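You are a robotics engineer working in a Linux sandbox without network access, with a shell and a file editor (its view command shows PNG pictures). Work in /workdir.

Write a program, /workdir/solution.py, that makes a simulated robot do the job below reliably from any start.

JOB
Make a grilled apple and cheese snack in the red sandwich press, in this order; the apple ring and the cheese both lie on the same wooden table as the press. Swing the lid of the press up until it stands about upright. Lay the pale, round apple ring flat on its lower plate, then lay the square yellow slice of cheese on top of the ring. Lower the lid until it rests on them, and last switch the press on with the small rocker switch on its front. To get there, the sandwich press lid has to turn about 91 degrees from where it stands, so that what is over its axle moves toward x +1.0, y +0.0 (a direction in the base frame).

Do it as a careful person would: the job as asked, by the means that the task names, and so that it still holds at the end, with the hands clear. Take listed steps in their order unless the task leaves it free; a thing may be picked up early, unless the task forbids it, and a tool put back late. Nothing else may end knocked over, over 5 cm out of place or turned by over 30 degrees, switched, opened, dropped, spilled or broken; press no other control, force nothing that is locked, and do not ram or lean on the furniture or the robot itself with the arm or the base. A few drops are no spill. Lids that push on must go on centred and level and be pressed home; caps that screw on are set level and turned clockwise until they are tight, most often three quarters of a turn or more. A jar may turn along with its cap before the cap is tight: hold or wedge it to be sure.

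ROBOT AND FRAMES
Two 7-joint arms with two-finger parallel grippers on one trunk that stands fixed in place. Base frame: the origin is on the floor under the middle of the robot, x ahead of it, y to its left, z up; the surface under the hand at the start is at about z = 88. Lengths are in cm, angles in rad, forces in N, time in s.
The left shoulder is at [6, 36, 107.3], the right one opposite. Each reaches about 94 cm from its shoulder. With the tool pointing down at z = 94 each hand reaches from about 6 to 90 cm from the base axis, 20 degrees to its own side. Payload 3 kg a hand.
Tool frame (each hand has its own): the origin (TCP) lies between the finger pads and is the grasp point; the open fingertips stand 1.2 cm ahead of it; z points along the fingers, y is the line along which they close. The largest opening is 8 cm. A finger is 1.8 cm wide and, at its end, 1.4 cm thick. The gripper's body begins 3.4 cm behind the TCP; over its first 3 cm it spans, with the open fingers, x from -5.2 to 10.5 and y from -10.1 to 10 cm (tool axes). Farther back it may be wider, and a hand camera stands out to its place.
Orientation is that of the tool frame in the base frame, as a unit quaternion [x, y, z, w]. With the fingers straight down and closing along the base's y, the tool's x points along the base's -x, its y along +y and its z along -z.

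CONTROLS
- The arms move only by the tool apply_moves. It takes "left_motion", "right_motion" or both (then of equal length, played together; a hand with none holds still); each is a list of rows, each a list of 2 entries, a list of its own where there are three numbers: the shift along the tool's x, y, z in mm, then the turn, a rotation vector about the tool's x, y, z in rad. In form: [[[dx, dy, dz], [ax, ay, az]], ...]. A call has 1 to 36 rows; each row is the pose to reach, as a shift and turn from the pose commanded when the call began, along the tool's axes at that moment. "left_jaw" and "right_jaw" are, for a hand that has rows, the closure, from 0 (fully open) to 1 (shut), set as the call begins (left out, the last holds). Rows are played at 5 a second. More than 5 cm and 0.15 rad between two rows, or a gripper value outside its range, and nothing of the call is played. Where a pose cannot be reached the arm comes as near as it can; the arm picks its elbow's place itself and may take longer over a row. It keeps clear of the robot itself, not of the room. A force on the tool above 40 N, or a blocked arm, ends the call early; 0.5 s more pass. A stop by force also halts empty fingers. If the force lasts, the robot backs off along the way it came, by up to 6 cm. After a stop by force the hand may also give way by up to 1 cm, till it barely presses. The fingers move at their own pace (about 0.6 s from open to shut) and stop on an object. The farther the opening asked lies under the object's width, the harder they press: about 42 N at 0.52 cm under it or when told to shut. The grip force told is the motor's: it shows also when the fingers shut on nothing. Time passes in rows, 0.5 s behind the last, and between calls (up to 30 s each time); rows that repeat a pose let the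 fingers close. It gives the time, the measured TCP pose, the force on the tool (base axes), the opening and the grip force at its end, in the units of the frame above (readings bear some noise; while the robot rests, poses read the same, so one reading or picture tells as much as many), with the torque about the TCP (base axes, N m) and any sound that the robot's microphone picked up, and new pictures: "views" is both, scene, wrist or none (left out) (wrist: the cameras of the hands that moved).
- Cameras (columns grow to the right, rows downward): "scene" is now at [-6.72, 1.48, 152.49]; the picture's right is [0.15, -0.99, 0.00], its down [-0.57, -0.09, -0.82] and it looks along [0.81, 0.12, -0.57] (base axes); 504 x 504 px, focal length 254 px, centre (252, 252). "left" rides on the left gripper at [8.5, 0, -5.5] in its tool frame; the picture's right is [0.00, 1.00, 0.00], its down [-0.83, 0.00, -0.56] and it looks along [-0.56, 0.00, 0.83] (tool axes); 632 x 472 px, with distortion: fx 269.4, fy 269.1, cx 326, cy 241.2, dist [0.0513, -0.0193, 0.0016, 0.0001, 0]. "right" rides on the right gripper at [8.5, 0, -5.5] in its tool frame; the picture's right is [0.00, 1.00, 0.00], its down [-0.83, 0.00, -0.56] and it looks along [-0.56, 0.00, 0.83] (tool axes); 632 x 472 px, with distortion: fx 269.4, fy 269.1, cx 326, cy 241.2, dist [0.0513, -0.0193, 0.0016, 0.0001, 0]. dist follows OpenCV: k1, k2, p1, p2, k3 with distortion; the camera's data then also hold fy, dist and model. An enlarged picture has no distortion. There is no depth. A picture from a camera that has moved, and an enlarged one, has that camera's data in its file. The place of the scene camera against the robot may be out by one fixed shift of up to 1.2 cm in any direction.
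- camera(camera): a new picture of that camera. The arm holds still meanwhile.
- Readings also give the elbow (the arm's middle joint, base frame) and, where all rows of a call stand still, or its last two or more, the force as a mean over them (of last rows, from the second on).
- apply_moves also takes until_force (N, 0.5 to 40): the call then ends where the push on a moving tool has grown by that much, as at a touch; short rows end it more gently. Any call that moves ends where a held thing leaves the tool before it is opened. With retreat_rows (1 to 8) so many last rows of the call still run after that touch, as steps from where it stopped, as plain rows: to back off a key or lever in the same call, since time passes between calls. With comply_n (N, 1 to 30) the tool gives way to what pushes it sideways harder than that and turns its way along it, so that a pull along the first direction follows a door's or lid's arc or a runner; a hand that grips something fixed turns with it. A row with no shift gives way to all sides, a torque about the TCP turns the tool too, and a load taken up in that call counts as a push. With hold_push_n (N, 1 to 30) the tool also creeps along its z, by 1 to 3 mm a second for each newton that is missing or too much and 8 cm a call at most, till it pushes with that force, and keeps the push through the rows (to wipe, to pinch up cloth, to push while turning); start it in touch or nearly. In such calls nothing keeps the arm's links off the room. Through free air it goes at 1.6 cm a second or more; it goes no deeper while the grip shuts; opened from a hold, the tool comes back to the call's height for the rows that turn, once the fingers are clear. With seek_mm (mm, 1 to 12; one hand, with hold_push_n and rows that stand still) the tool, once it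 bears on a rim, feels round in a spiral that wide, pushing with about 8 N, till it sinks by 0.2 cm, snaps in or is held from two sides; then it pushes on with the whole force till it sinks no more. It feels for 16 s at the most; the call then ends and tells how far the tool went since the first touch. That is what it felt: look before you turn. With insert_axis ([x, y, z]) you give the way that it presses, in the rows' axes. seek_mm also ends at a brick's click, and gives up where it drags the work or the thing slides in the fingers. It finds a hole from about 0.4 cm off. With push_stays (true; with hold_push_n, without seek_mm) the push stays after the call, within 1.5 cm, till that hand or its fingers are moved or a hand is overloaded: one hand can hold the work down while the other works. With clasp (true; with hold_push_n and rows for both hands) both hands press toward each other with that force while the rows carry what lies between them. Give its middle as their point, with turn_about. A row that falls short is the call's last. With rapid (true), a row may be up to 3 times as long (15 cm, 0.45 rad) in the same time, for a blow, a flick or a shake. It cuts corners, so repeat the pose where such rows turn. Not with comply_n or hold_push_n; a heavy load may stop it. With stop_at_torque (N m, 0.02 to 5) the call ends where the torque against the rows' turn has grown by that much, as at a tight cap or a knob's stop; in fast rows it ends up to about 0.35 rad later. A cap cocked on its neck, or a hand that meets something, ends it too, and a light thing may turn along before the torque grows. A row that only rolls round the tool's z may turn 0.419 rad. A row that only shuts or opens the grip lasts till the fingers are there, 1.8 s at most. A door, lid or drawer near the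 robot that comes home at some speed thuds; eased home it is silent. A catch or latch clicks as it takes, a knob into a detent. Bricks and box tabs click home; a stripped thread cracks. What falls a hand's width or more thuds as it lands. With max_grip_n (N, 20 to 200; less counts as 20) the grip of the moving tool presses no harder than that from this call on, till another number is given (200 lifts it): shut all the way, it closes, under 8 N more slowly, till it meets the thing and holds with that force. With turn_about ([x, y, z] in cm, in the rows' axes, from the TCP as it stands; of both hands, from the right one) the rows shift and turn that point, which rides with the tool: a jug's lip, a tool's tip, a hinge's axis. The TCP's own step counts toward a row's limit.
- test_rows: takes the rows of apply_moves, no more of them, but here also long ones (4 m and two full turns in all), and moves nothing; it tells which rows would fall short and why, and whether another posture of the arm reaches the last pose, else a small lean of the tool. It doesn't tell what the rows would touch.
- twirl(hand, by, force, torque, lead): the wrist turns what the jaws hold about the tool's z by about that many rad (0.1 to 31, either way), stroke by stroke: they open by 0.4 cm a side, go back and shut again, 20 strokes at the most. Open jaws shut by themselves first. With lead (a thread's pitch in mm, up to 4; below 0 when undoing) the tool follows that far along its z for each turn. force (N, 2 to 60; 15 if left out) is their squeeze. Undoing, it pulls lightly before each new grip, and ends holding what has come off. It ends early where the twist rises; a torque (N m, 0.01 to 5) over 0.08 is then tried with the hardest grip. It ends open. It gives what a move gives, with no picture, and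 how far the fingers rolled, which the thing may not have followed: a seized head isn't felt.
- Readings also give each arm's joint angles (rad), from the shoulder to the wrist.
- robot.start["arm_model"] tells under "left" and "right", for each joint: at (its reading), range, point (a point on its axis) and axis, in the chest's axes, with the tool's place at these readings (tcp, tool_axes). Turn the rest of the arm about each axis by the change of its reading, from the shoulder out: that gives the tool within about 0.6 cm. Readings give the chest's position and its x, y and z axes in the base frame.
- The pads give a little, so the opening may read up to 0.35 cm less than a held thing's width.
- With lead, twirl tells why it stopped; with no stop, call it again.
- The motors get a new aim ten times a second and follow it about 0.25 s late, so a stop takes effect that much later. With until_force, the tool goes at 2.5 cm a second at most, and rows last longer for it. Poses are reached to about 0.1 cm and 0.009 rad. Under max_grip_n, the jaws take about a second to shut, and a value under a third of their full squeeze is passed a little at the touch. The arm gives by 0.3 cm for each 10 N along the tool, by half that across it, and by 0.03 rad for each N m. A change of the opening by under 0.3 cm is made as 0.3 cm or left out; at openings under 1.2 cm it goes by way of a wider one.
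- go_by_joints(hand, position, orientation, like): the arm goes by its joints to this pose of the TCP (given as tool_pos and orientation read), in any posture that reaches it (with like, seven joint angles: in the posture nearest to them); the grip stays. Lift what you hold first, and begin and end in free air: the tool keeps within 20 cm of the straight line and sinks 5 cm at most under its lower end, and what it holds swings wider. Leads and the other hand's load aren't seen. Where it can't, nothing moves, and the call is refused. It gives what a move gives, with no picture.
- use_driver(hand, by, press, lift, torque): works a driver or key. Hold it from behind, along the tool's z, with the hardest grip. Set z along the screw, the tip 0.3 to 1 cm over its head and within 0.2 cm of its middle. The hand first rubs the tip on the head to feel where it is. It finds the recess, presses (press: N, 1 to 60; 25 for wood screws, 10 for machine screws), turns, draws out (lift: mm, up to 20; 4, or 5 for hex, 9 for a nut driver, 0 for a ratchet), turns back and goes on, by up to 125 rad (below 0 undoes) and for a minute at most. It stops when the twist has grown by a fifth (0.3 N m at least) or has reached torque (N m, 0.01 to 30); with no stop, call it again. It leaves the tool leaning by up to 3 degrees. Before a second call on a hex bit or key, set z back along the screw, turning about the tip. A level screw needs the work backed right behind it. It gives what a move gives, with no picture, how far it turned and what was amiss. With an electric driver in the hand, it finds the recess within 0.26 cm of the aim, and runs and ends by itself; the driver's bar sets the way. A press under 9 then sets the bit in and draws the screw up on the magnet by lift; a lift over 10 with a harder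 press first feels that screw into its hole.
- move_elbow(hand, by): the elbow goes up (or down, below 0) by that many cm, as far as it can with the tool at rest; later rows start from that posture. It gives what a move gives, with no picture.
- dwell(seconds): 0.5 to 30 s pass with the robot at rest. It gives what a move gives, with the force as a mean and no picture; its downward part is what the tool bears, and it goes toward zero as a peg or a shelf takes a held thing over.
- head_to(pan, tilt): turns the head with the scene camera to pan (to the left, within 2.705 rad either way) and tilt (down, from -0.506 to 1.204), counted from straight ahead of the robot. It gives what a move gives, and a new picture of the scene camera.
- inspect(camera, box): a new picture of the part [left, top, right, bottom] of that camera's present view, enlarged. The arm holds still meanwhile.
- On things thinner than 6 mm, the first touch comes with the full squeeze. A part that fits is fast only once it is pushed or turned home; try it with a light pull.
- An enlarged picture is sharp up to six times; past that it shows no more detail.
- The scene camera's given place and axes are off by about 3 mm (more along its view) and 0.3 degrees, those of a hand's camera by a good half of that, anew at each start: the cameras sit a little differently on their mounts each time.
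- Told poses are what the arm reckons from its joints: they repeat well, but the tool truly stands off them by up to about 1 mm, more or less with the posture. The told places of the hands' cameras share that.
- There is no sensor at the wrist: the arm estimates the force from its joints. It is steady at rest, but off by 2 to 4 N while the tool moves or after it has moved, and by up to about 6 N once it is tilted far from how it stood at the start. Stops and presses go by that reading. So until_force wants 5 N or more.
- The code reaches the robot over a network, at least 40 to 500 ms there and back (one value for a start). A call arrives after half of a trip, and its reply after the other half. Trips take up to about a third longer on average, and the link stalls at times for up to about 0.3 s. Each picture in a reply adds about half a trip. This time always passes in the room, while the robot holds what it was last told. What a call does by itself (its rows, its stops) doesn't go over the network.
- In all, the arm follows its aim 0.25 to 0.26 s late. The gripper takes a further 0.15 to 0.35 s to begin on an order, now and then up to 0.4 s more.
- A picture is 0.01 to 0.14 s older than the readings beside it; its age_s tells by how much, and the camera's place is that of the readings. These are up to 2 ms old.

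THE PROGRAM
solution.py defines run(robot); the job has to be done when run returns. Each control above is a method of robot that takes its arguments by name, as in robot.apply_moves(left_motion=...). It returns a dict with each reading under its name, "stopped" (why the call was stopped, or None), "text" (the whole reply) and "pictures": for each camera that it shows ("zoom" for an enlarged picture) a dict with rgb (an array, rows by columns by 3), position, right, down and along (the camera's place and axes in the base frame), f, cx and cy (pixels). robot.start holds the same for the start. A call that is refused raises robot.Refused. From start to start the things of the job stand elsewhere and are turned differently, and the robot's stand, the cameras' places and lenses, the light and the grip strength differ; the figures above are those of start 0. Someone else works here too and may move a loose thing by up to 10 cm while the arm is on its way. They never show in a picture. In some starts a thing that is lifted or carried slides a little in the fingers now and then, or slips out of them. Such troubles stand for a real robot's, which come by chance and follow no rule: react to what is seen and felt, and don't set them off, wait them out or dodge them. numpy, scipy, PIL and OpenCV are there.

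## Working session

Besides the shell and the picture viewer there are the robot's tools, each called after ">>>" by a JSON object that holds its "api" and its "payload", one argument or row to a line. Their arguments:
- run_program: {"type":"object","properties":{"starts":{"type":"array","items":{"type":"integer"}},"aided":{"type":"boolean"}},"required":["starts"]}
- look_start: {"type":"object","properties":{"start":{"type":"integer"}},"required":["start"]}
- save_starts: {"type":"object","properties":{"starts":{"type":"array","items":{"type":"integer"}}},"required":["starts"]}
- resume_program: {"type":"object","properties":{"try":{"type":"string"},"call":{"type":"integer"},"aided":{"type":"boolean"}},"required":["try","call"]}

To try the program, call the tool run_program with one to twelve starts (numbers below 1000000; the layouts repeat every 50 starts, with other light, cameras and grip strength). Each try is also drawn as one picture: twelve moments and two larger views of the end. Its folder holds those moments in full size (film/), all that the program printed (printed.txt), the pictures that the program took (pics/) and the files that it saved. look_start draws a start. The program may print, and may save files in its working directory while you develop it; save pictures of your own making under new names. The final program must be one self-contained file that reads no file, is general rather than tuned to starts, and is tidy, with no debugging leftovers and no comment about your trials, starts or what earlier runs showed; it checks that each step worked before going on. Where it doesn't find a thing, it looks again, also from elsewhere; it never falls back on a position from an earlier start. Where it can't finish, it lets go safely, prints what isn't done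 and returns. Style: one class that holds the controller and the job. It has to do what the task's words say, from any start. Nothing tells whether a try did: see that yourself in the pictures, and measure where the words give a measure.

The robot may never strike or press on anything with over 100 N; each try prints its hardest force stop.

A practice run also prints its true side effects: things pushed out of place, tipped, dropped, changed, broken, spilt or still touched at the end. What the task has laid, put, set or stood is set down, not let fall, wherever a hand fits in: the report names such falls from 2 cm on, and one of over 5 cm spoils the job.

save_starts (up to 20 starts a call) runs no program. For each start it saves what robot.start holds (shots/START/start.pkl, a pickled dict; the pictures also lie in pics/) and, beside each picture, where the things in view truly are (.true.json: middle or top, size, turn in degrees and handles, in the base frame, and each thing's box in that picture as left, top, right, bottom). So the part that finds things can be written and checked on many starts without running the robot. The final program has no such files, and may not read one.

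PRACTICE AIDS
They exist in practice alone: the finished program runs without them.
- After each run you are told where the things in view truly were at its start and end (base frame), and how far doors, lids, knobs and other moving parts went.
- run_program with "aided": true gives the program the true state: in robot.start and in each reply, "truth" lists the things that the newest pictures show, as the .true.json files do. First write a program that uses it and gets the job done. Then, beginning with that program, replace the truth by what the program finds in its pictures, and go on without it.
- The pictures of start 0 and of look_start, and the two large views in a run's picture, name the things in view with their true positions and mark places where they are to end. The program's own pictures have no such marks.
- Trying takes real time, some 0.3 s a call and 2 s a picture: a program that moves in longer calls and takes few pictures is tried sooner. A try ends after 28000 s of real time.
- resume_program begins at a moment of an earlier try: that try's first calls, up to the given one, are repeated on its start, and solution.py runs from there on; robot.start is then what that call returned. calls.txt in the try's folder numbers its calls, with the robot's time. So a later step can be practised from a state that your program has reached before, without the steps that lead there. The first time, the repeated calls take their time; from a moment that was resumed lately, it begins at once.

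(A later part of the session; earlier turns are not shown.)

View /workdir/runs/027_start37/film.png

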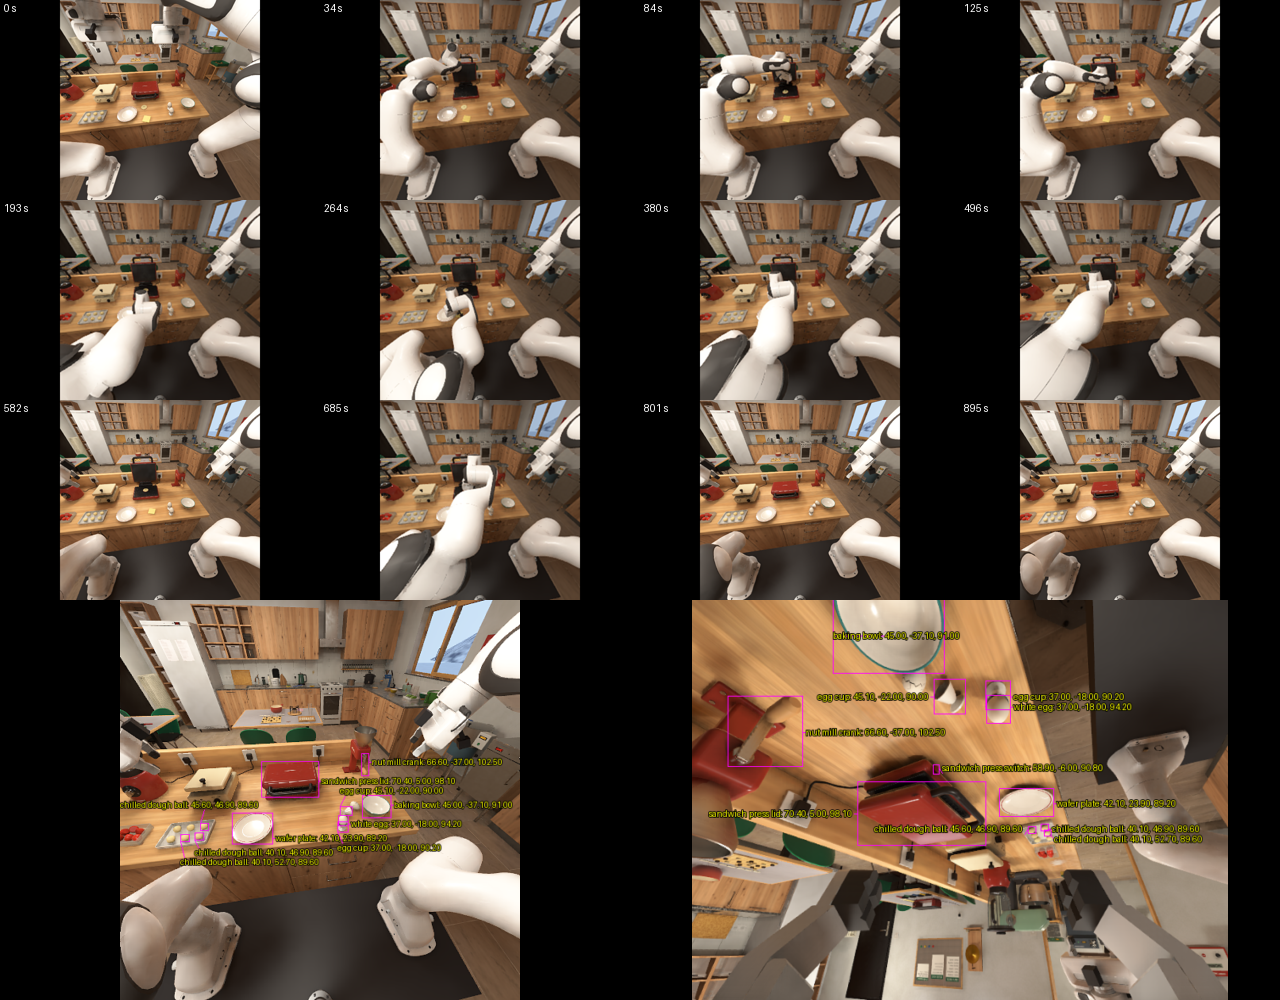

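```bash
cd /workdir; ls runs/027_start37 runs/027_start37/film; ls runs/027_start37/pics | wc -l; cut -c1-220 runs/027_start37/calls.txt | head -130
```

```text
runs/027_start37:
calls.txt
film
film.png
pics
printed.txt
solution.py

runs/027_start37/film:
00_0s.png
01_34s.png
02_84s.png
03_125s.png
04_193s.png
05_264s.png
06_380s.png
07_496s.png
08_582s.png
09_685s.png
10_801s.png
11_895s.png
226
1 0.1 s camera
2 0.5 s camera
3 0.9 s camera
4 4.3 s apply_moves
5 7.7 s apply_moves
6 7.9 s camera
7 8.2 s camera
8 8.6 s camera
9 13.1 s apply_moves
10 16.0 s apply_moves
11 16.3 s camera
12 17.7 s apply_moves
13 20.2 s apply_moves
14 23.7 s apply_moves
15 26.3 s apply_moves
16 34.5 s apply_moves
17 37.0 s apply_moves
18 39.1 s apply_moves
19 44.4 s apply_moves
20 44.6 s camera
21 44.9 s camera
22 45.3 s camera
23 46.2 s camera
24 46.5 s camera
25 46.9 s camera
26 51.9 s apply_moves
27 56.8 s apply_moves
28 57.1 s camera
29 60.3 s apply_moves
30 64.7 s apply_moves
31 64.9 s camera
32 67.8 s apply_moves
33 71.5 s apply_moves
34 76.3 s apply_moves
35 78.5 s apply_moves
36 81.3 s apply_moves
37 83.4 s apply_moves
38 83.6 s camera
39 87.9 s apply_moves
40 88.2 s camera
41 88.5 s camera
42 88.8 s camera
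43 93.5 s apply_moves
44 95.0 s apply_moves
45 96.3 s apply_moves
46 96.6 s camera
47 98.8 s apply_moves
48 99.1 s camera
49 102.5 s apply_moves
50 109.1 s apply_moves
51 111.8 s apply_moves
52 112.1 s camera
53 113.3 s apply_moves
54 117.7 s apply_moves
55 118.1 s camera
56 120.9 s apply_moves
57 124.9 s apply_moves
58 127.8 s apply_moves
59 130.0 s apply_moves
60 132.1 s apply_moves
61 134.5 s apply_moves
62 136.6 s apply_moves
63 136.9 s camera
64 141.3 s apply_moves
65 141.6 s camera
66 141.9 s camera
67 142.4 s camera
68 147.2 s apply_moves
69 148.5 s apply_moves
70 149.8 s apply_moves
71 150.1 s camera
72 152.6 s apply_moves
73 152.8 s camera
74 156.4 s apply_moves
75 162.8 s apply_moves
76 164.1 s apply_moves
77 165.4 s apply_moves
78 165.7 s camera
79 168.2 s apply_moves
80 168.4 s camera
81 171.8 s apply_moves
82 178.2 s apply_moves
83 183.2 s apply_moves
84 183.4 s camera
85 185.0 s apply_moves
86 185.9 s apply_moves
87 187.9 s apply_moves
88 193.3 s apply_moves
89 195.7 s apply_moves
90 199.1 s apply_moves
91 200.8 s apply_moves
92 204.6 s apply_moves
93 204.8 s camera
94 205.2 s camera
95 205.5 s camera
96 210.4 s apply_moves
97 211.8 s apply_moves
98 213.1 s apply_moves
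99 213.4 s camera
100 215.8 s apply_moves
101 216.0 s camera
102 219.4 s apply_moves
103 226.2 s apply_moves
104 227.5 s apply_moves
105 228.8 s apply_moves
106 229.1 s camera
107 231.5 s apply_moves
108 231.7 s camera
109 235.2 s apply_moves
110 243.0 s apply_moves
111 247.9 s apply_moves
112 248.2 s camera
113 249.8 s apply_moves
114 250.7 s apply_moves
115 253.2 s apply_moves
116 258.0 s apply_moves
117 260.4 s apply_moves
118 263.8 s apply_moves
119 265.5 s apply_moves
120 270.4 s apply_moves
121 270.7 s camera
122 271.1 s camera
123 271.4 s camera
124 275.9 s apply_moves
125 278.2 s apply_moves
126 279.6 s apply_moves
127 279.8 s camera
128 282.1 s apply_moves
129 282.3 s camera
130 285.8 s apply_moves
```

```bash
cd /workdir; ls runs/027_start37/pics | grep png | tr '\n' ' '; echo; cat dbg.py; cat sm.sh; cat mont.py
```

```text
000_left.png 000_right.png 000_scene.png 001_left.png 002_right.png 003_scene.png 007_left.png 008_right.png 009_scene.png 013_left.png 025_left.png 026_right.png 027_scene.png 028_left.png 029_right.png 030_scene.png 034_left.png 038_left.png 047_left.png 050_left.png 051_right.png 052_scene.png 057_left.png 059_left.png 065_left.png 069_left.png 079_left.png 082_left.png 083_right.png 084_scene.png 088_left.png 091_left.png 097_left.png 099_left.png 105_left.png 116_left.png 117_right.png 118_scene.png 122_left.png 124_left.png 130_left.png 133_left.png 138_left.png 148_left.png 149_right.png 150_scene.png 154_left.png 156_left.png 162_left.png 164_left.png 169_left.png 180_left.png 181_right.png 182_scene.png 186_left.png 188_left.png 194_left.png 196_left.png 201_left.png 211_left.png 212_right.png 213_scene.png 217_left.png 219_left.png 225_left.png 227_left.png 231_left.png 241_left.png 242_right.png 243_scene.png 247_left.png 249_left.png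 254_left.png 263_left.png 264_right.png 265_scene.png 269_left.png 271_left.png 276_left.png 278_left.png 283_left.png 293_left.png 294_right.png 295_scene.png 299_left.png 301_left.png 306_left.png 308_left.png 313_left.png 322_left.png 323_right.png 324_scene.png 328_left.png 330_left.png 335_left.png 337_left.png 342_left.png 351_left.png 352_right.png 353_scene.png 357_left.png 360_left.png 369_left.png 372_left.png 373_right.png 374_scene.png 377_left.png 387_left.png 388_right.png 389_scene.png 393_left.png 402_left.png 410_left.png 


# ---- development logging only
import pickle, time
_out=[]
def _p(*a): _out.append(' '.join(map(str,a)))
class _Proxy:
    def __init__(s,r): s.r=r; s.start=r.start; s.Refused=r.Refused; s.n=0; s.T={}; s.log=[]; s.note(r.start)
    def note(s,o):
        for t in o.get('truth') or []: s.T[t['name']]=t
    def __getattr__(s,k):
        def f(**kw):
            o=getattr(s.r,k)(**kw); s.n+=1; s.note(o)
            if k=='apply_moves':
                for h in SIDE:
                    if h+'_motion' in kw:
                        _p(f"#{s.n} t={o['time']:.0f} {h[0]} n={len(kw[h+'_motion'])} {o[h+'_tool_pos']} F{o[h+'_contact_force']} w={o[h+'_grip_width']} g={o[h+'_grip_force']} q={np.round(o[h+'_joint angles'],1).tolist()}",
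                              'STOP '+str(o['stopped']) if o['stopped'] else '', ' '.join(l for l in o['text'].split('\n') if 'sound' in l or 'heard' in l or 'short' in l))
            return o
        return f
def _wrap(name,show):
    g=getattr(Cook,name)
    def f(self,*a,**k):
        t=time.process_time(); o=g(self,*a,**k); m=show(self,o,*a,**k)
        if m: _p('   >',name,m,'(%.1fs)'%(time.process_time()-t))
        return o
    setattr(Cook,name,f)
_r=lambda x:np.round(np.array(x,float),2).tolist()
def _fit(c,o,pics,*a,**k):
    l=c.robot.T.get('sandwich press lid'); tr=[*l['pivot'][:2],np.degrees(np.arctan2(-l['axis'][0],l['axis'][1])),l['now']] if l else None
    c.robot.log.append(('fit',[p.get('n') for p in pics],tr))
    return f"{o} {[p['camera'][0] for p in pics]} {_r(c.press) if c.press is not None else None} err {_r(c.press-tr) if tr and c.press is not None else None} q {_r(getattr(c,'quality',0))}"
def _yaw(o): return np.degrees(np.arctan2(o[1][1,0],o[1][0,0]))
def _mid(o,name): return o[0]+o[1][:,2]*FOOD[name][0]/2
def _true(c,name): return c.robot.T.get('apple ring' if name=='apple ring' else 'raclette cheese')
def _spot(c,o,pic,name,centre,radius):
    t=_true(c,name)
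    c.robot.log.append(('spot',pic.get('n'),name,centre,radius,t,dict(c.wood)))
    if o is None: return None if radius<=12 else f"{name} {pic['camera']} r{radius} NONE true {t and t['centre']}"
    return f"{name} {pic['camera']} r{radius} {_r(o[0])}"+(f" err {_r(_mid(o,name)-t['centre'])} dyaw {(_yaw(o)-t['yaw']+45)%90-45:.0f}" if t else '')
def _trace(c,o,pic,name,pose):
    t=_true(c,name)
    c.robot.log.append(('trace',pic.get('n'),name,pose,t))
    s=f"{name} {pic['camera']} "+(f"{_r(o[0])} moved {_r((o[0]-pose[0])[:2])} yaw {_yaw(o):.0f}" if o else f"NONE at {_r(pose[0])}")
    if t: s+=f" err {_r(_mid(o or pose,name)-t['centre'])} tyaw {t['yaw']}"
    return s
def _piece(c,o,pics,name,centre):
    t=_true(c,name)
    c.robot.log.append(('piece',[p.get('n') for p in pics],name,centre,t,dict(c.wood)))
    return f"{name} share {_r(getattr(c,'share',0))} "+(f"{_r(_mid(o,name))} normal {_r(o[1][:,2])}" if o else "NONE")+f" true {t and t['centre']}"
_wrap('fit_piece',_piece)
def _look(c,o,cam): o['n']=c.robot.n
_wrap('fit_press',_fit); _wrap('spot',_spot); _wrap('look',_look); _wrap('trace',_trace)
_wrap('choose_grasp',lambda c,o,*a:f"{_r(o[:2])} room {o[2]:.2f} n={len(a[-1])}")
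_wrap('slide_clear',lambda c,o,*a:"done")
_wrap('lamp_lit',lambda c,o,*a:f"{o} true {c.robot.T.get('sandwich press switch',{}).get('now')}")
def run(robot):
    p=_Proxy(robot)
    try: Cook(p).cook()
    finally: pickle.dump(p.log,open('log.pkl','wb')); open('log.txt','w').write('\n'.join(_out)+'\n')
#!/bin/bash
# short digest of tries
for d in "$@"; do echo "== $d $(cat $d/printed.txt | tr '\n' ' ')"; grep -E "STOP|NONE|False|heard|lamp" $d/log.txt | grep -v "None err None" | sed -E 's/q=\[[^]]*\]//; s/; the commanded pose is now the measured one//; s/\([0-9.]+s\)//' | cut -c1-190; done
import sys,cv2,numpy as np
def mont(ims,cols,out):
    h=max(i.shape[0] for i in ims);w=max(i.shape[1] for i in ims)
    rows=(len(ims)+cols-1)//cols
    M=np.zeros((rows*h,cols*w,3),np.uint8)
    for k,i in enumerate(ims):
        M[(k//cols)*h:(k//cols)*h+i.shape[0],(k%cols)*w:(k%cols)*w+i.shape[1]]=i
    cv2.imwrite(out,M)
if __name__=='__main__':
    out=sys.argv[1];cols=int(sys.argv[2])
    ims=[]
    for f in sys.argv[3:]:
        im=cv2.imread(f); cv2.putText(im,'/'.join(f.split('/')[-3:]),(3,12),0,0.45,(0,255,0),1); ims.append(im)
    mont(ims,cols,out)
```

```bash
cd /workdir; awk 'NR>130{printf "%s:%s%s ", $1,$2,substr($4,1,1)}' runs/027_start37/calls.txt; echo; cat runs/027_start37/pics/$(ls runs/027_start37/pics | grep json | head -1); cat kin.py
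```

```text
131:292.4a 132:293.8a 133:295.1a 134:295.3c 135:297.8a 136:298.1c 137:301.5a 138:309.3a 139:314.3a 140:314.5c 141:316.1a 142:317.1a 143:318.8a 144:323.8a 145:328.4a 146:331.8a 147:333.5a 148:338.4a 149:338.6c 150:339.0c 151:339.3c 152:344.2a 153:345.5a 154:346.8a 155:347.1c 156:349.4a 157:349.6c 158:353.1a 159:359.7a 160:361.1a 161:362.4a 162:362.7c 163:365.1a 164:365.4c 165:368.9a 166:375.4a 167:380.4a 168:380.6c 169:382.2a 170:383.2a 171:384.9a 172:389.6a 173:392.5a 174:395.9a 175:397.7a 176:401.2a 177:401.6c 178:402.0c 179:402.4c 180:407.2a 181:408.6a 182:409.9a 183:410.1c 184:412.6a 185:412.8c 186:416.3a 187:423.1a 188:424.5a 189:425.9a 190:426.1c 191:428.4a 192:428.6c 193:432.1a 194:440.4a 195:445.3a 196:445.6c 197:447.2a 198:448.2a 199:449.7a 200:454.1a 201:457.8a 202:461.1a 203:462.9a 204:468.2a 205:468.5c 206:468.8c 207:469.2c 208:473.7a 209:475.0a 210:476.4a 211:476.6c 212:479.1a 213:479.3c 214:483.5a 215:490.9a 216:495.9a 217:496.1c 218:497.6a 219:498.6a 220:500.4a 221:505.6a 222:507.9a 223:511.2a 224:513.0a 225:516.8a 226:517.0c 227:517.4c 228:517.7c 229:522.7a 230:524.0a 231:525.4a 232:525.6c 233:527.9a 234:528.1c 235:531.6a 236:538.7a 237:540.0a 238:541.4a 239:541.7c 240:543.9a 241:544.2c 242:547.7a 243:554.5a 244:559.5a 245:559.7c 246:561.2a 247:562.3a 248:564.2a 249:569.5a 250:572.0a 251:575.5a 252:577.2a 253:581.1a 254:581.4c 255:581.7c 256:582.1c 257:587.1a 258:588.4a 259:589.7a 260:590.0c 261:592.2a 262:592.4c 263:596.1a 264:603.1a 265:604.5a 266:605.8a 267:606.0c 268:608.2a 269:608.5c 270:612.1a 271:619.1a 272:624.1a 273:624.3c 274:625.8a 275:626.8a 276:628.8a 277:634.5a 278:637.1a 279:640.4a 280:642.2a 281:646.3a 282:646.5c 283:646.8c 284:647.1c 285:651.7a 286:653.1a 287:654.5a 288:654.7c 289:657.2a 290:657.4c 291:661.6a 292:669.3a 293:670.6a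 294:672.0a 295:672.2c 296:674.7a 297:674.9c 298:678.4a 299:685.3a 300:690.2a 301:690.5c 302:692.1a 303:693.1a 304:695.0a 305:699.7a 306:702.4a 307:705.8a 308:707.6a 309:712.1a 310:712.4c 311:712.7c 312:713.0c 313:717.2a 314:721.1a 315:726.1a 316:726.3c 317:727.8a 318:732.2a 319:732.4c 320:735.5a 321:738.6a 322:744.1a 323:746.3a 324:748.4a 325:751.2a 326:753.3a 327:753.5c 328:758.2a 329:761.2a 330:761.4c 331:761.7c 332:762.1c 333:767.2a 334:768.5a 335:768.7c 336:770.4a 337:773.1a 338:776.4a 339:778.9a 340:786.9a 341:791.2a 342:793.5a 343:795.5a 344:799.6a 345:799.9c 346:800.2c 347:800.6c 348:804.4a 349:810.1a 350:816.4a 351:816.7c 352:821.5a 353:822.7a 354:829.4a 355:832.5a 356:835.6a 357:841.4a 358:847.7a 359:847.9c 360:852.9a 361:853.9a 362:860.6a 363:863.5a 364:866.7a 365:872.4a 366:878.8a 367:879.0c 368:883.8a 369:884.9a 370:891.7a 371:894.7a 
{"position": [35.73, 19.83, 146.67], "right": [0.0021, 1.0, -0.001], "down": [0.8268, -0.0012, 0.5626], "along": [0.5626, -0.002, -0.8268], "f": 269.4, "cx": 326.0, "cy": 241.2, "fy": 269.1, "dist": [0.0513, -0.0193, 0.0016, 0.0001, 0], "model": "radial", "age_s": 0.131}import numpy as np,pickle
from scipy.spatial.transform import Rotation as Rot
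from base import ori,rx,ry,rz
S0=pickle.load(open('/workdir/shots/0/start.pkl','rb'))
class Arm:
    def __init__(s,h,st=S0):
        m=st['arm_model'][h]; s.h=h
        s.at=np.array(m['at']); s.rng=np.array(m['range']); c=np.array(st['chest position'])
        s.pt=np.array(m['point'])+c; s.ax=np.array(m['axis']); s.ax/=np.linalg.norm(s.ax,axis=1)[:,None]
        s.tcp=np.array(m['tcp'])+c; s.R=Rot.from_matrix(np.array(m['tool_axes']).T).as_matrix()
    def fk(s,q):
        R=np.eye(3);t=np.zeros(3);P=[];A=[]
        for i in range(7):
            P.append(R@s.pt[i]+t);A.append(R@s.ax[i])
            Q=Rot.from_rotvec(s.ax[i]*(q[i]-s.at[i])).as_matrix()
            t=t+R@(s.pt[i]-Q@s.pt[i]); R=R@Q
        return R@s.tcp+t,R@s.R,np.array(P),np.array(A)
    def ik(s,p,R,q,it=30):
        q=np.array(q,float)
        for _ in range(it):
            pp,RR,P,A=s.fk(q)
            e=np.r_[(p-pp)/100,Rot.from_matrix(R@RR.T).as_rotvec()*.3]
            if np.linalg.norm(e)<1e-4: break
            J=np.r_[np.cross(A,pp-P).T/100,A.T*.3]
            dq=J.T@np.linalg.solve(J@J.T+1e-5*np.eye(6),e)
            dq*=min(1,.3/np.abs(dq).max())
            q=np.clip(q+dq,s.rng[:,0],s.rng[:,1])
        return q,np.linalg.norm(e)*100
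    def path(s,q,way):
        p,R,_,_=s.fk(q); out=[]
        for p1,R1 in way:
            p1=np.array(p1,float); rv=Rot.from_matrix(R.T@R1).as_rotvec()
            n=int(max(1,np.linalg.norm(p1-p)/2,np.linalg.norm(rv)/.07))
            for k in range(1,n+1):
                q,e=s.ik(p+(p1-p)*k/n,R@Rot.from_rotvec(rv*k/n).as_matrix(),q)
            p,R=p1,R1; out.append((q,e))
        return out
if __name__=='__main__':
    a=Arm('right'); px,py=84.4,5
    for q,e in a.path(a.at,[((px-40,py-5,110),ori(80)),((px-36,py-9,98),ori(70)),((px-38,py-9,93.5),ori(60)),((px-38,py-9,110),ori(60)),((45,-5,115),ori(90)),((px-20,py-28,112),ori(70,60))]): print(q.round(3),round(e,3))
    print()
    for h,roll,dy in [('right',90,-3),('right',-90,-3),('left',90,3),('left',-90,3)]:
      for px,py in [(74.4,-5),(84.4,5),(79.4,10)]:
        a=Arm(h); print(h,roll,px,py)
        way=[((px-35,py+dy,115),ori(70,0,roll))]
        for f in [0,30,60,92]:
            v=ry(f)@np.array([-30.1,0,1.4]); way.append((np.array([px,py+dy,95.1])+v,ori(65,0,roll)))
        for q,e in a.path(a.at,way): print('  ',q.round(2),round(e,2),a.fk(q)[2][4].round(1))
```

```bash
cd /workdir; P=runs/027_start37/pics; python3 mont.py v/a.png 3 $P/050_left.png $P/057_left.png $P/059_left.png $P/065_left.png $P/069_left.png $P/079_left.png $P/088_left.png $P/091_left.png $P/105_left.png; cat main.py dbg.py > solution.py
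```

```text
(no output)
```

View /workdir/v/a.png

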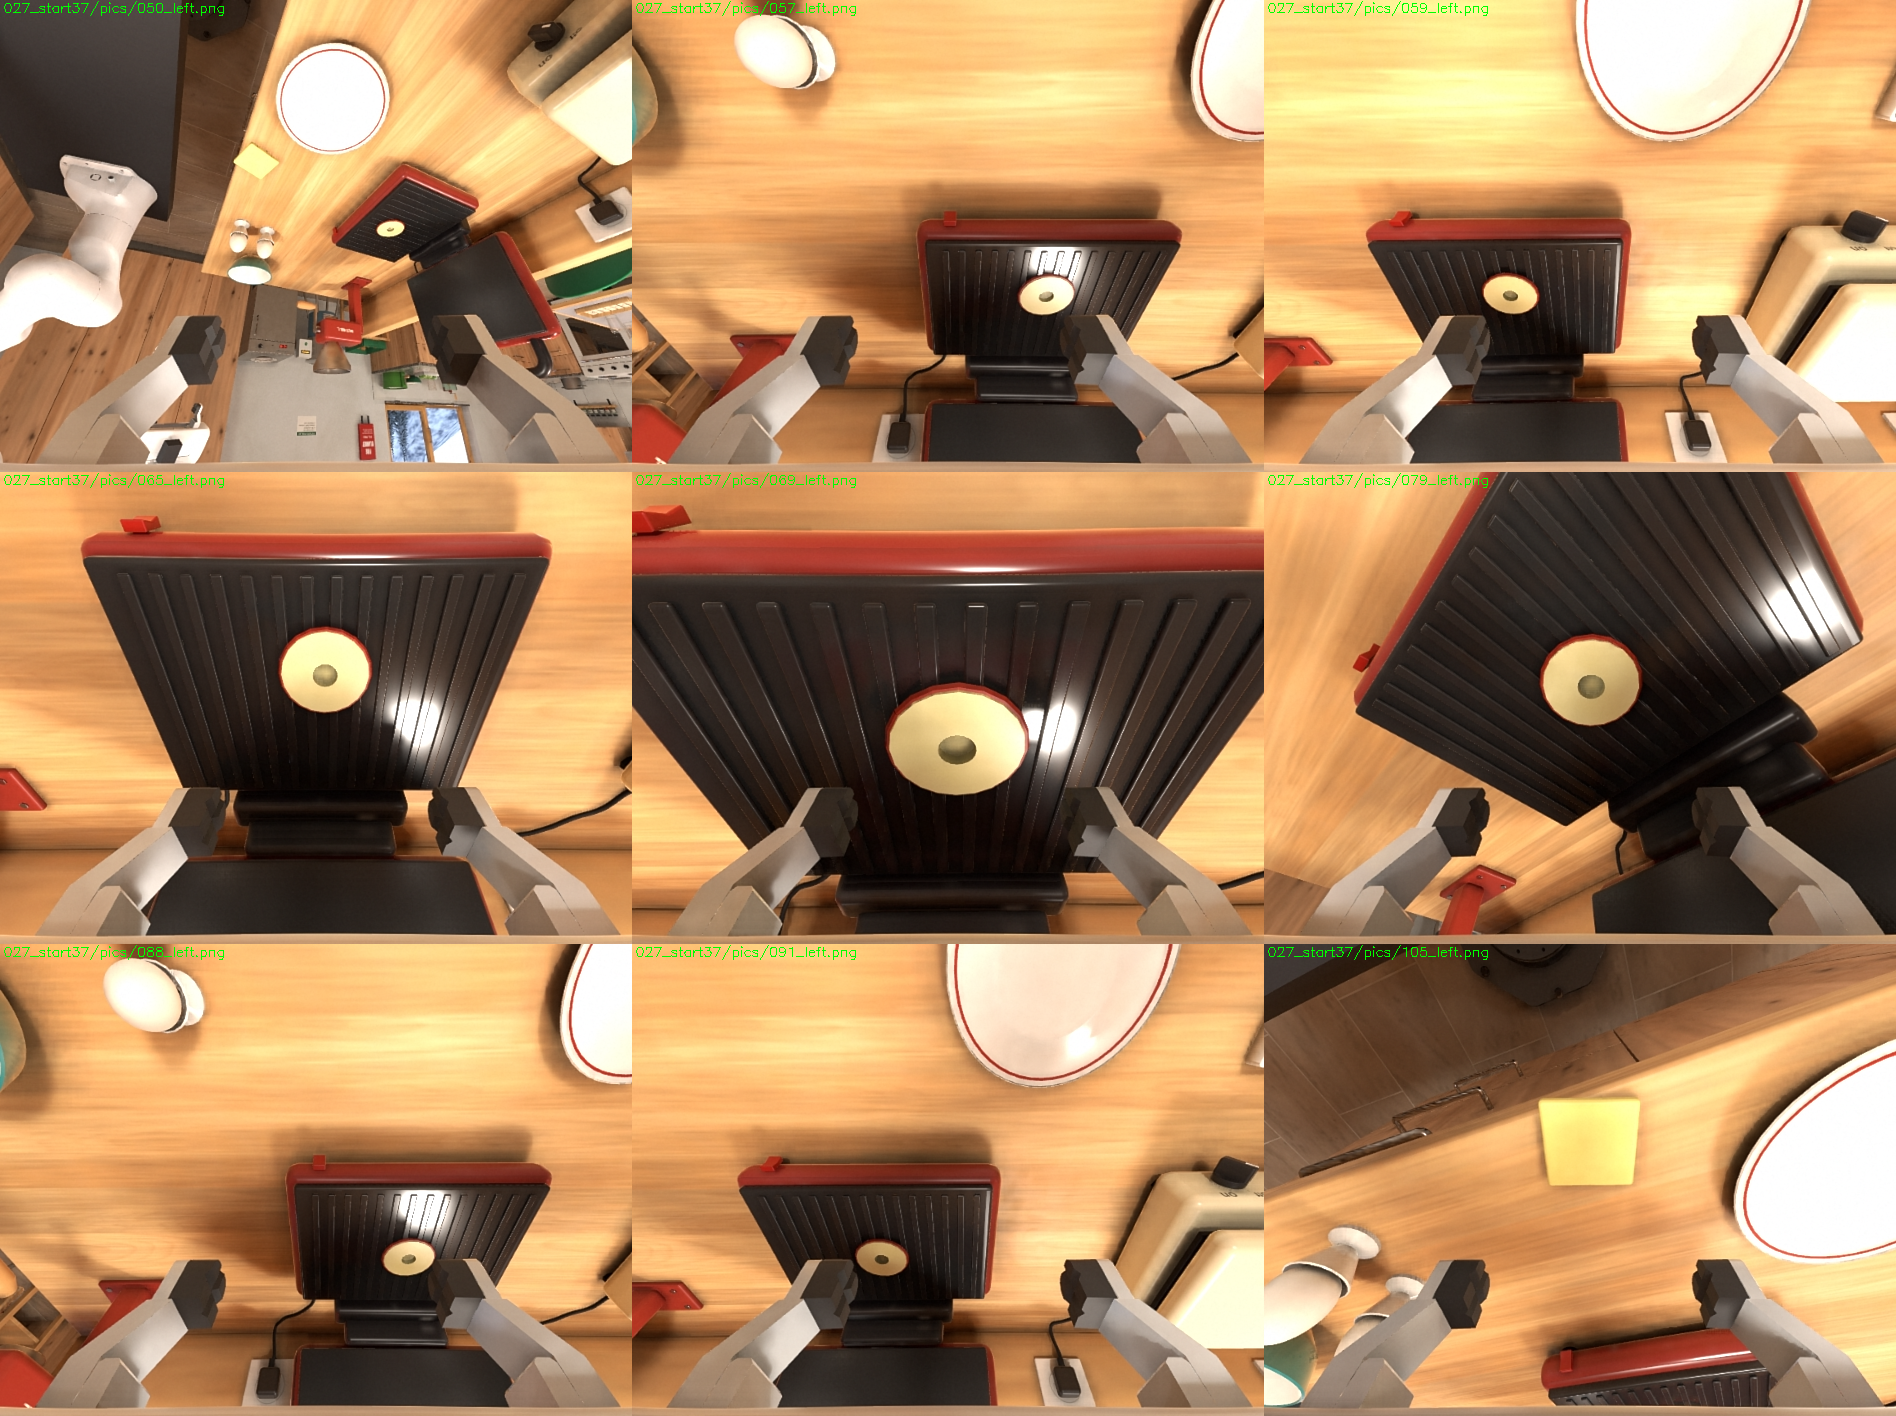

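>>> {"api": "run_program", "payload": {
  "starts": [37,44],
  "aided": true
}}

```text
start 37: the program ran to its end; ended at 330 s after 141 calls; force stops 0; side effects: none; picture: runs/028_start37/film.png
truly, at the start (base frame, cm): sandwich press lid middle [70.3, 5.0, 97.3], turned to -0.0 degrees (shut 0.0, open 100.0); apple ring middle [49.1, 7.7, 88.3], turned -24.0 degrees; raclette cheese middle [34.4, 5.2, 88.4], turned 162.0 degrees; sandwich press switch middle [58.9, -6.0, 90.8], turned to -7.0 degrees (shut -7.0, open 7.0)
truly, at the end (base frame, cm): sandwich press lid middle [70.4, 5.0, 98.1], turned to 3.1 degrees (shut 0.0, open 100.0); sandwich press switch middle [58.9, -6.0, 90.7], turned to 7.0 degrees (shut -7.0, open 7.0); white egg middle [37.0, -18.0, 94.2], turned -91.0 degrees; baking bowl middle [45.0, -37.0, 91.0], turned 144.0 degrees; white egg middle [44.0, -18.0, 94.2], turned -91.0 degrees; chilled dough ball middle [40.1, 46.9, 89.6], turned -91.0 degrees; nut mill crank middle [66.6, -37.0, 102.5], turned to 0.0 degrees (shut 0.0, open 360.0); chilled dough ball middle [45.6, 46.9, 89.6], turned -91.0 degrees; wafer plate middle [42.0, 23.0, 89.2], turned -90.0 degrees; chilled dough ball middle [40.1, 52.7, 89.6], turned -91.0 degrees; egg cup middle [37.0, -18.0, 90.2], turned -90.0 degrees
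truly, parts that move: sandwich press lid turns from 0 (shut) to 100 (open) degrees: -0 at the start, -0 to 100 on the way, 3.1 at the end; sandwich press switch turns from -7 (shut) to 7 (open) degrees: -7 at the start, -7 to 7 on the way, 7 at the end; nut mill crank turns from 0 (shut) to 360 (open) degrees: 0 at the start, 0 to 0 on the way, 0 at the end; wafer iron dial turns from 0 (shut) to 60 (open) degrees: 0 at the start, 0 to 0 on the way, 0 at the end; top tin drawer slides from 0 (shut) to 410 (open) mm: 0 at the start, 0 to 0 on the way, 0 at the end; wafer iron lid turns from 0 (shut) to 100 (open) degrees: -0 at the start, -0 to -0 on the way, -0 at the end; middle tin drawer slides from 0 (shut) to 410 (open) mm: 0 at the start, 0 to 0 on the way, 0 at the end
The snack is in the press and the press is on.

start 44: the program ran to its end; ended at 241 s after 104 calls; force stops 0; side effects: none; picture: runs/028_start44/film.png
truly, at the start (base frame, cm): sandwich press lid middle [60.3, 5.0, 97.3], turned to -0.0 degrees (shut 0.0, open 100.0); apple ring middle [39.2, -6.5, 88.3], turned -117.0 degrees; raclette cheese middle [25.7, 5.4, 88.4], turned -138.0 degrees; sandwich press switch middle [48.9, -6.0, 90.8], turned to -7.0 degrees (shut -7.0, open 7.0)
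truly, at the end (base frame, cm): sandwich press lid middle [60.4, 5.0, 98.1], turned to 3.2 degrees (shut 0.0, open 100.0); sandwich press switch middle [48.9, -6.0, 90.7], turned to 7.0 degrees (shut -7.0, open 7.0); nut mill crank middle [56.6, -37.0, 102.5], turned to 0.0 degrees (shut 0.0, open 360.0); baking bowl middle [35.0, -37.0, 91.0], turned 144.0 degrees; white egg middle [34.0, -18.0, 94.2], turned -91.0 degrees; white egg middle [27.0, -18.0, 94.2], turned -91.0 degrees; wafer iron dial middle [49.8, 44.5, 92.2], turned to 0.0 degrees (shut 0.0, open 60.0); chilled dough ball middle [35.6, 46.9, 89.6], turned -91.0 degrees; chilled dough ball middle [30.1, 46.9, 89.6], turned -91.0 degrees; wafer plate middle [32.0, 23.0, 89.2], turned -90.0 degrees; chilled dough ball middle [35.6, 52.7, 89.6], turned -91.0 degrees; chilled dough ball middle [30.1, 52.7, 89.6], turned -91.0 degrees; wafer iron lid middle [62.1, 49.0, 98.5], turned to -0.0 degrees (shut 0.0, open 100.0); egg cup middle [34.0, -18.0, 90.2], turned -90.0 degrees; egg cup middle [27.0, -18.0, 90.2], turned -90.0 degrees; dough tray middle [33.0, 53.0, 89.0], turned -90.0 degrees
truly, parts that move: sandwich press lid turns from 0 (shut) to 100 (open) degrees: -0 at the start, -0 to 100 on the way, 3.2 at the end; sandwich press switch turns from -7 (shut) to 7 (open) degrees: -7 at the start, -7 to 7 on the way, 7 at the end; wafer iron dial turns from 0 (shut) to 60 (open) degrees: 0 at the start, 0 to 0 on the way, 0 at the end; wafer iron lid turns from 0 (shut) to 100 (open) degrees: -0 at the start, -0 to -0 on the way, -0 at the end; nut mill crank turns from 0 (shut) to 360 (open) degrees: 0 at the start, 0 to 0 on the way, 0 at the end; top tin drawer slides from 0 (shut) to 410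 (open) mm: 0 at the start, 0 to 0 on the way, 0 at the end; middle tin drawer slides from 0 (shut) to 410 (open) mm: 0 at the start, 0 to 0 on the way, 0 at the end
The snack is in the press and the press is on.
```

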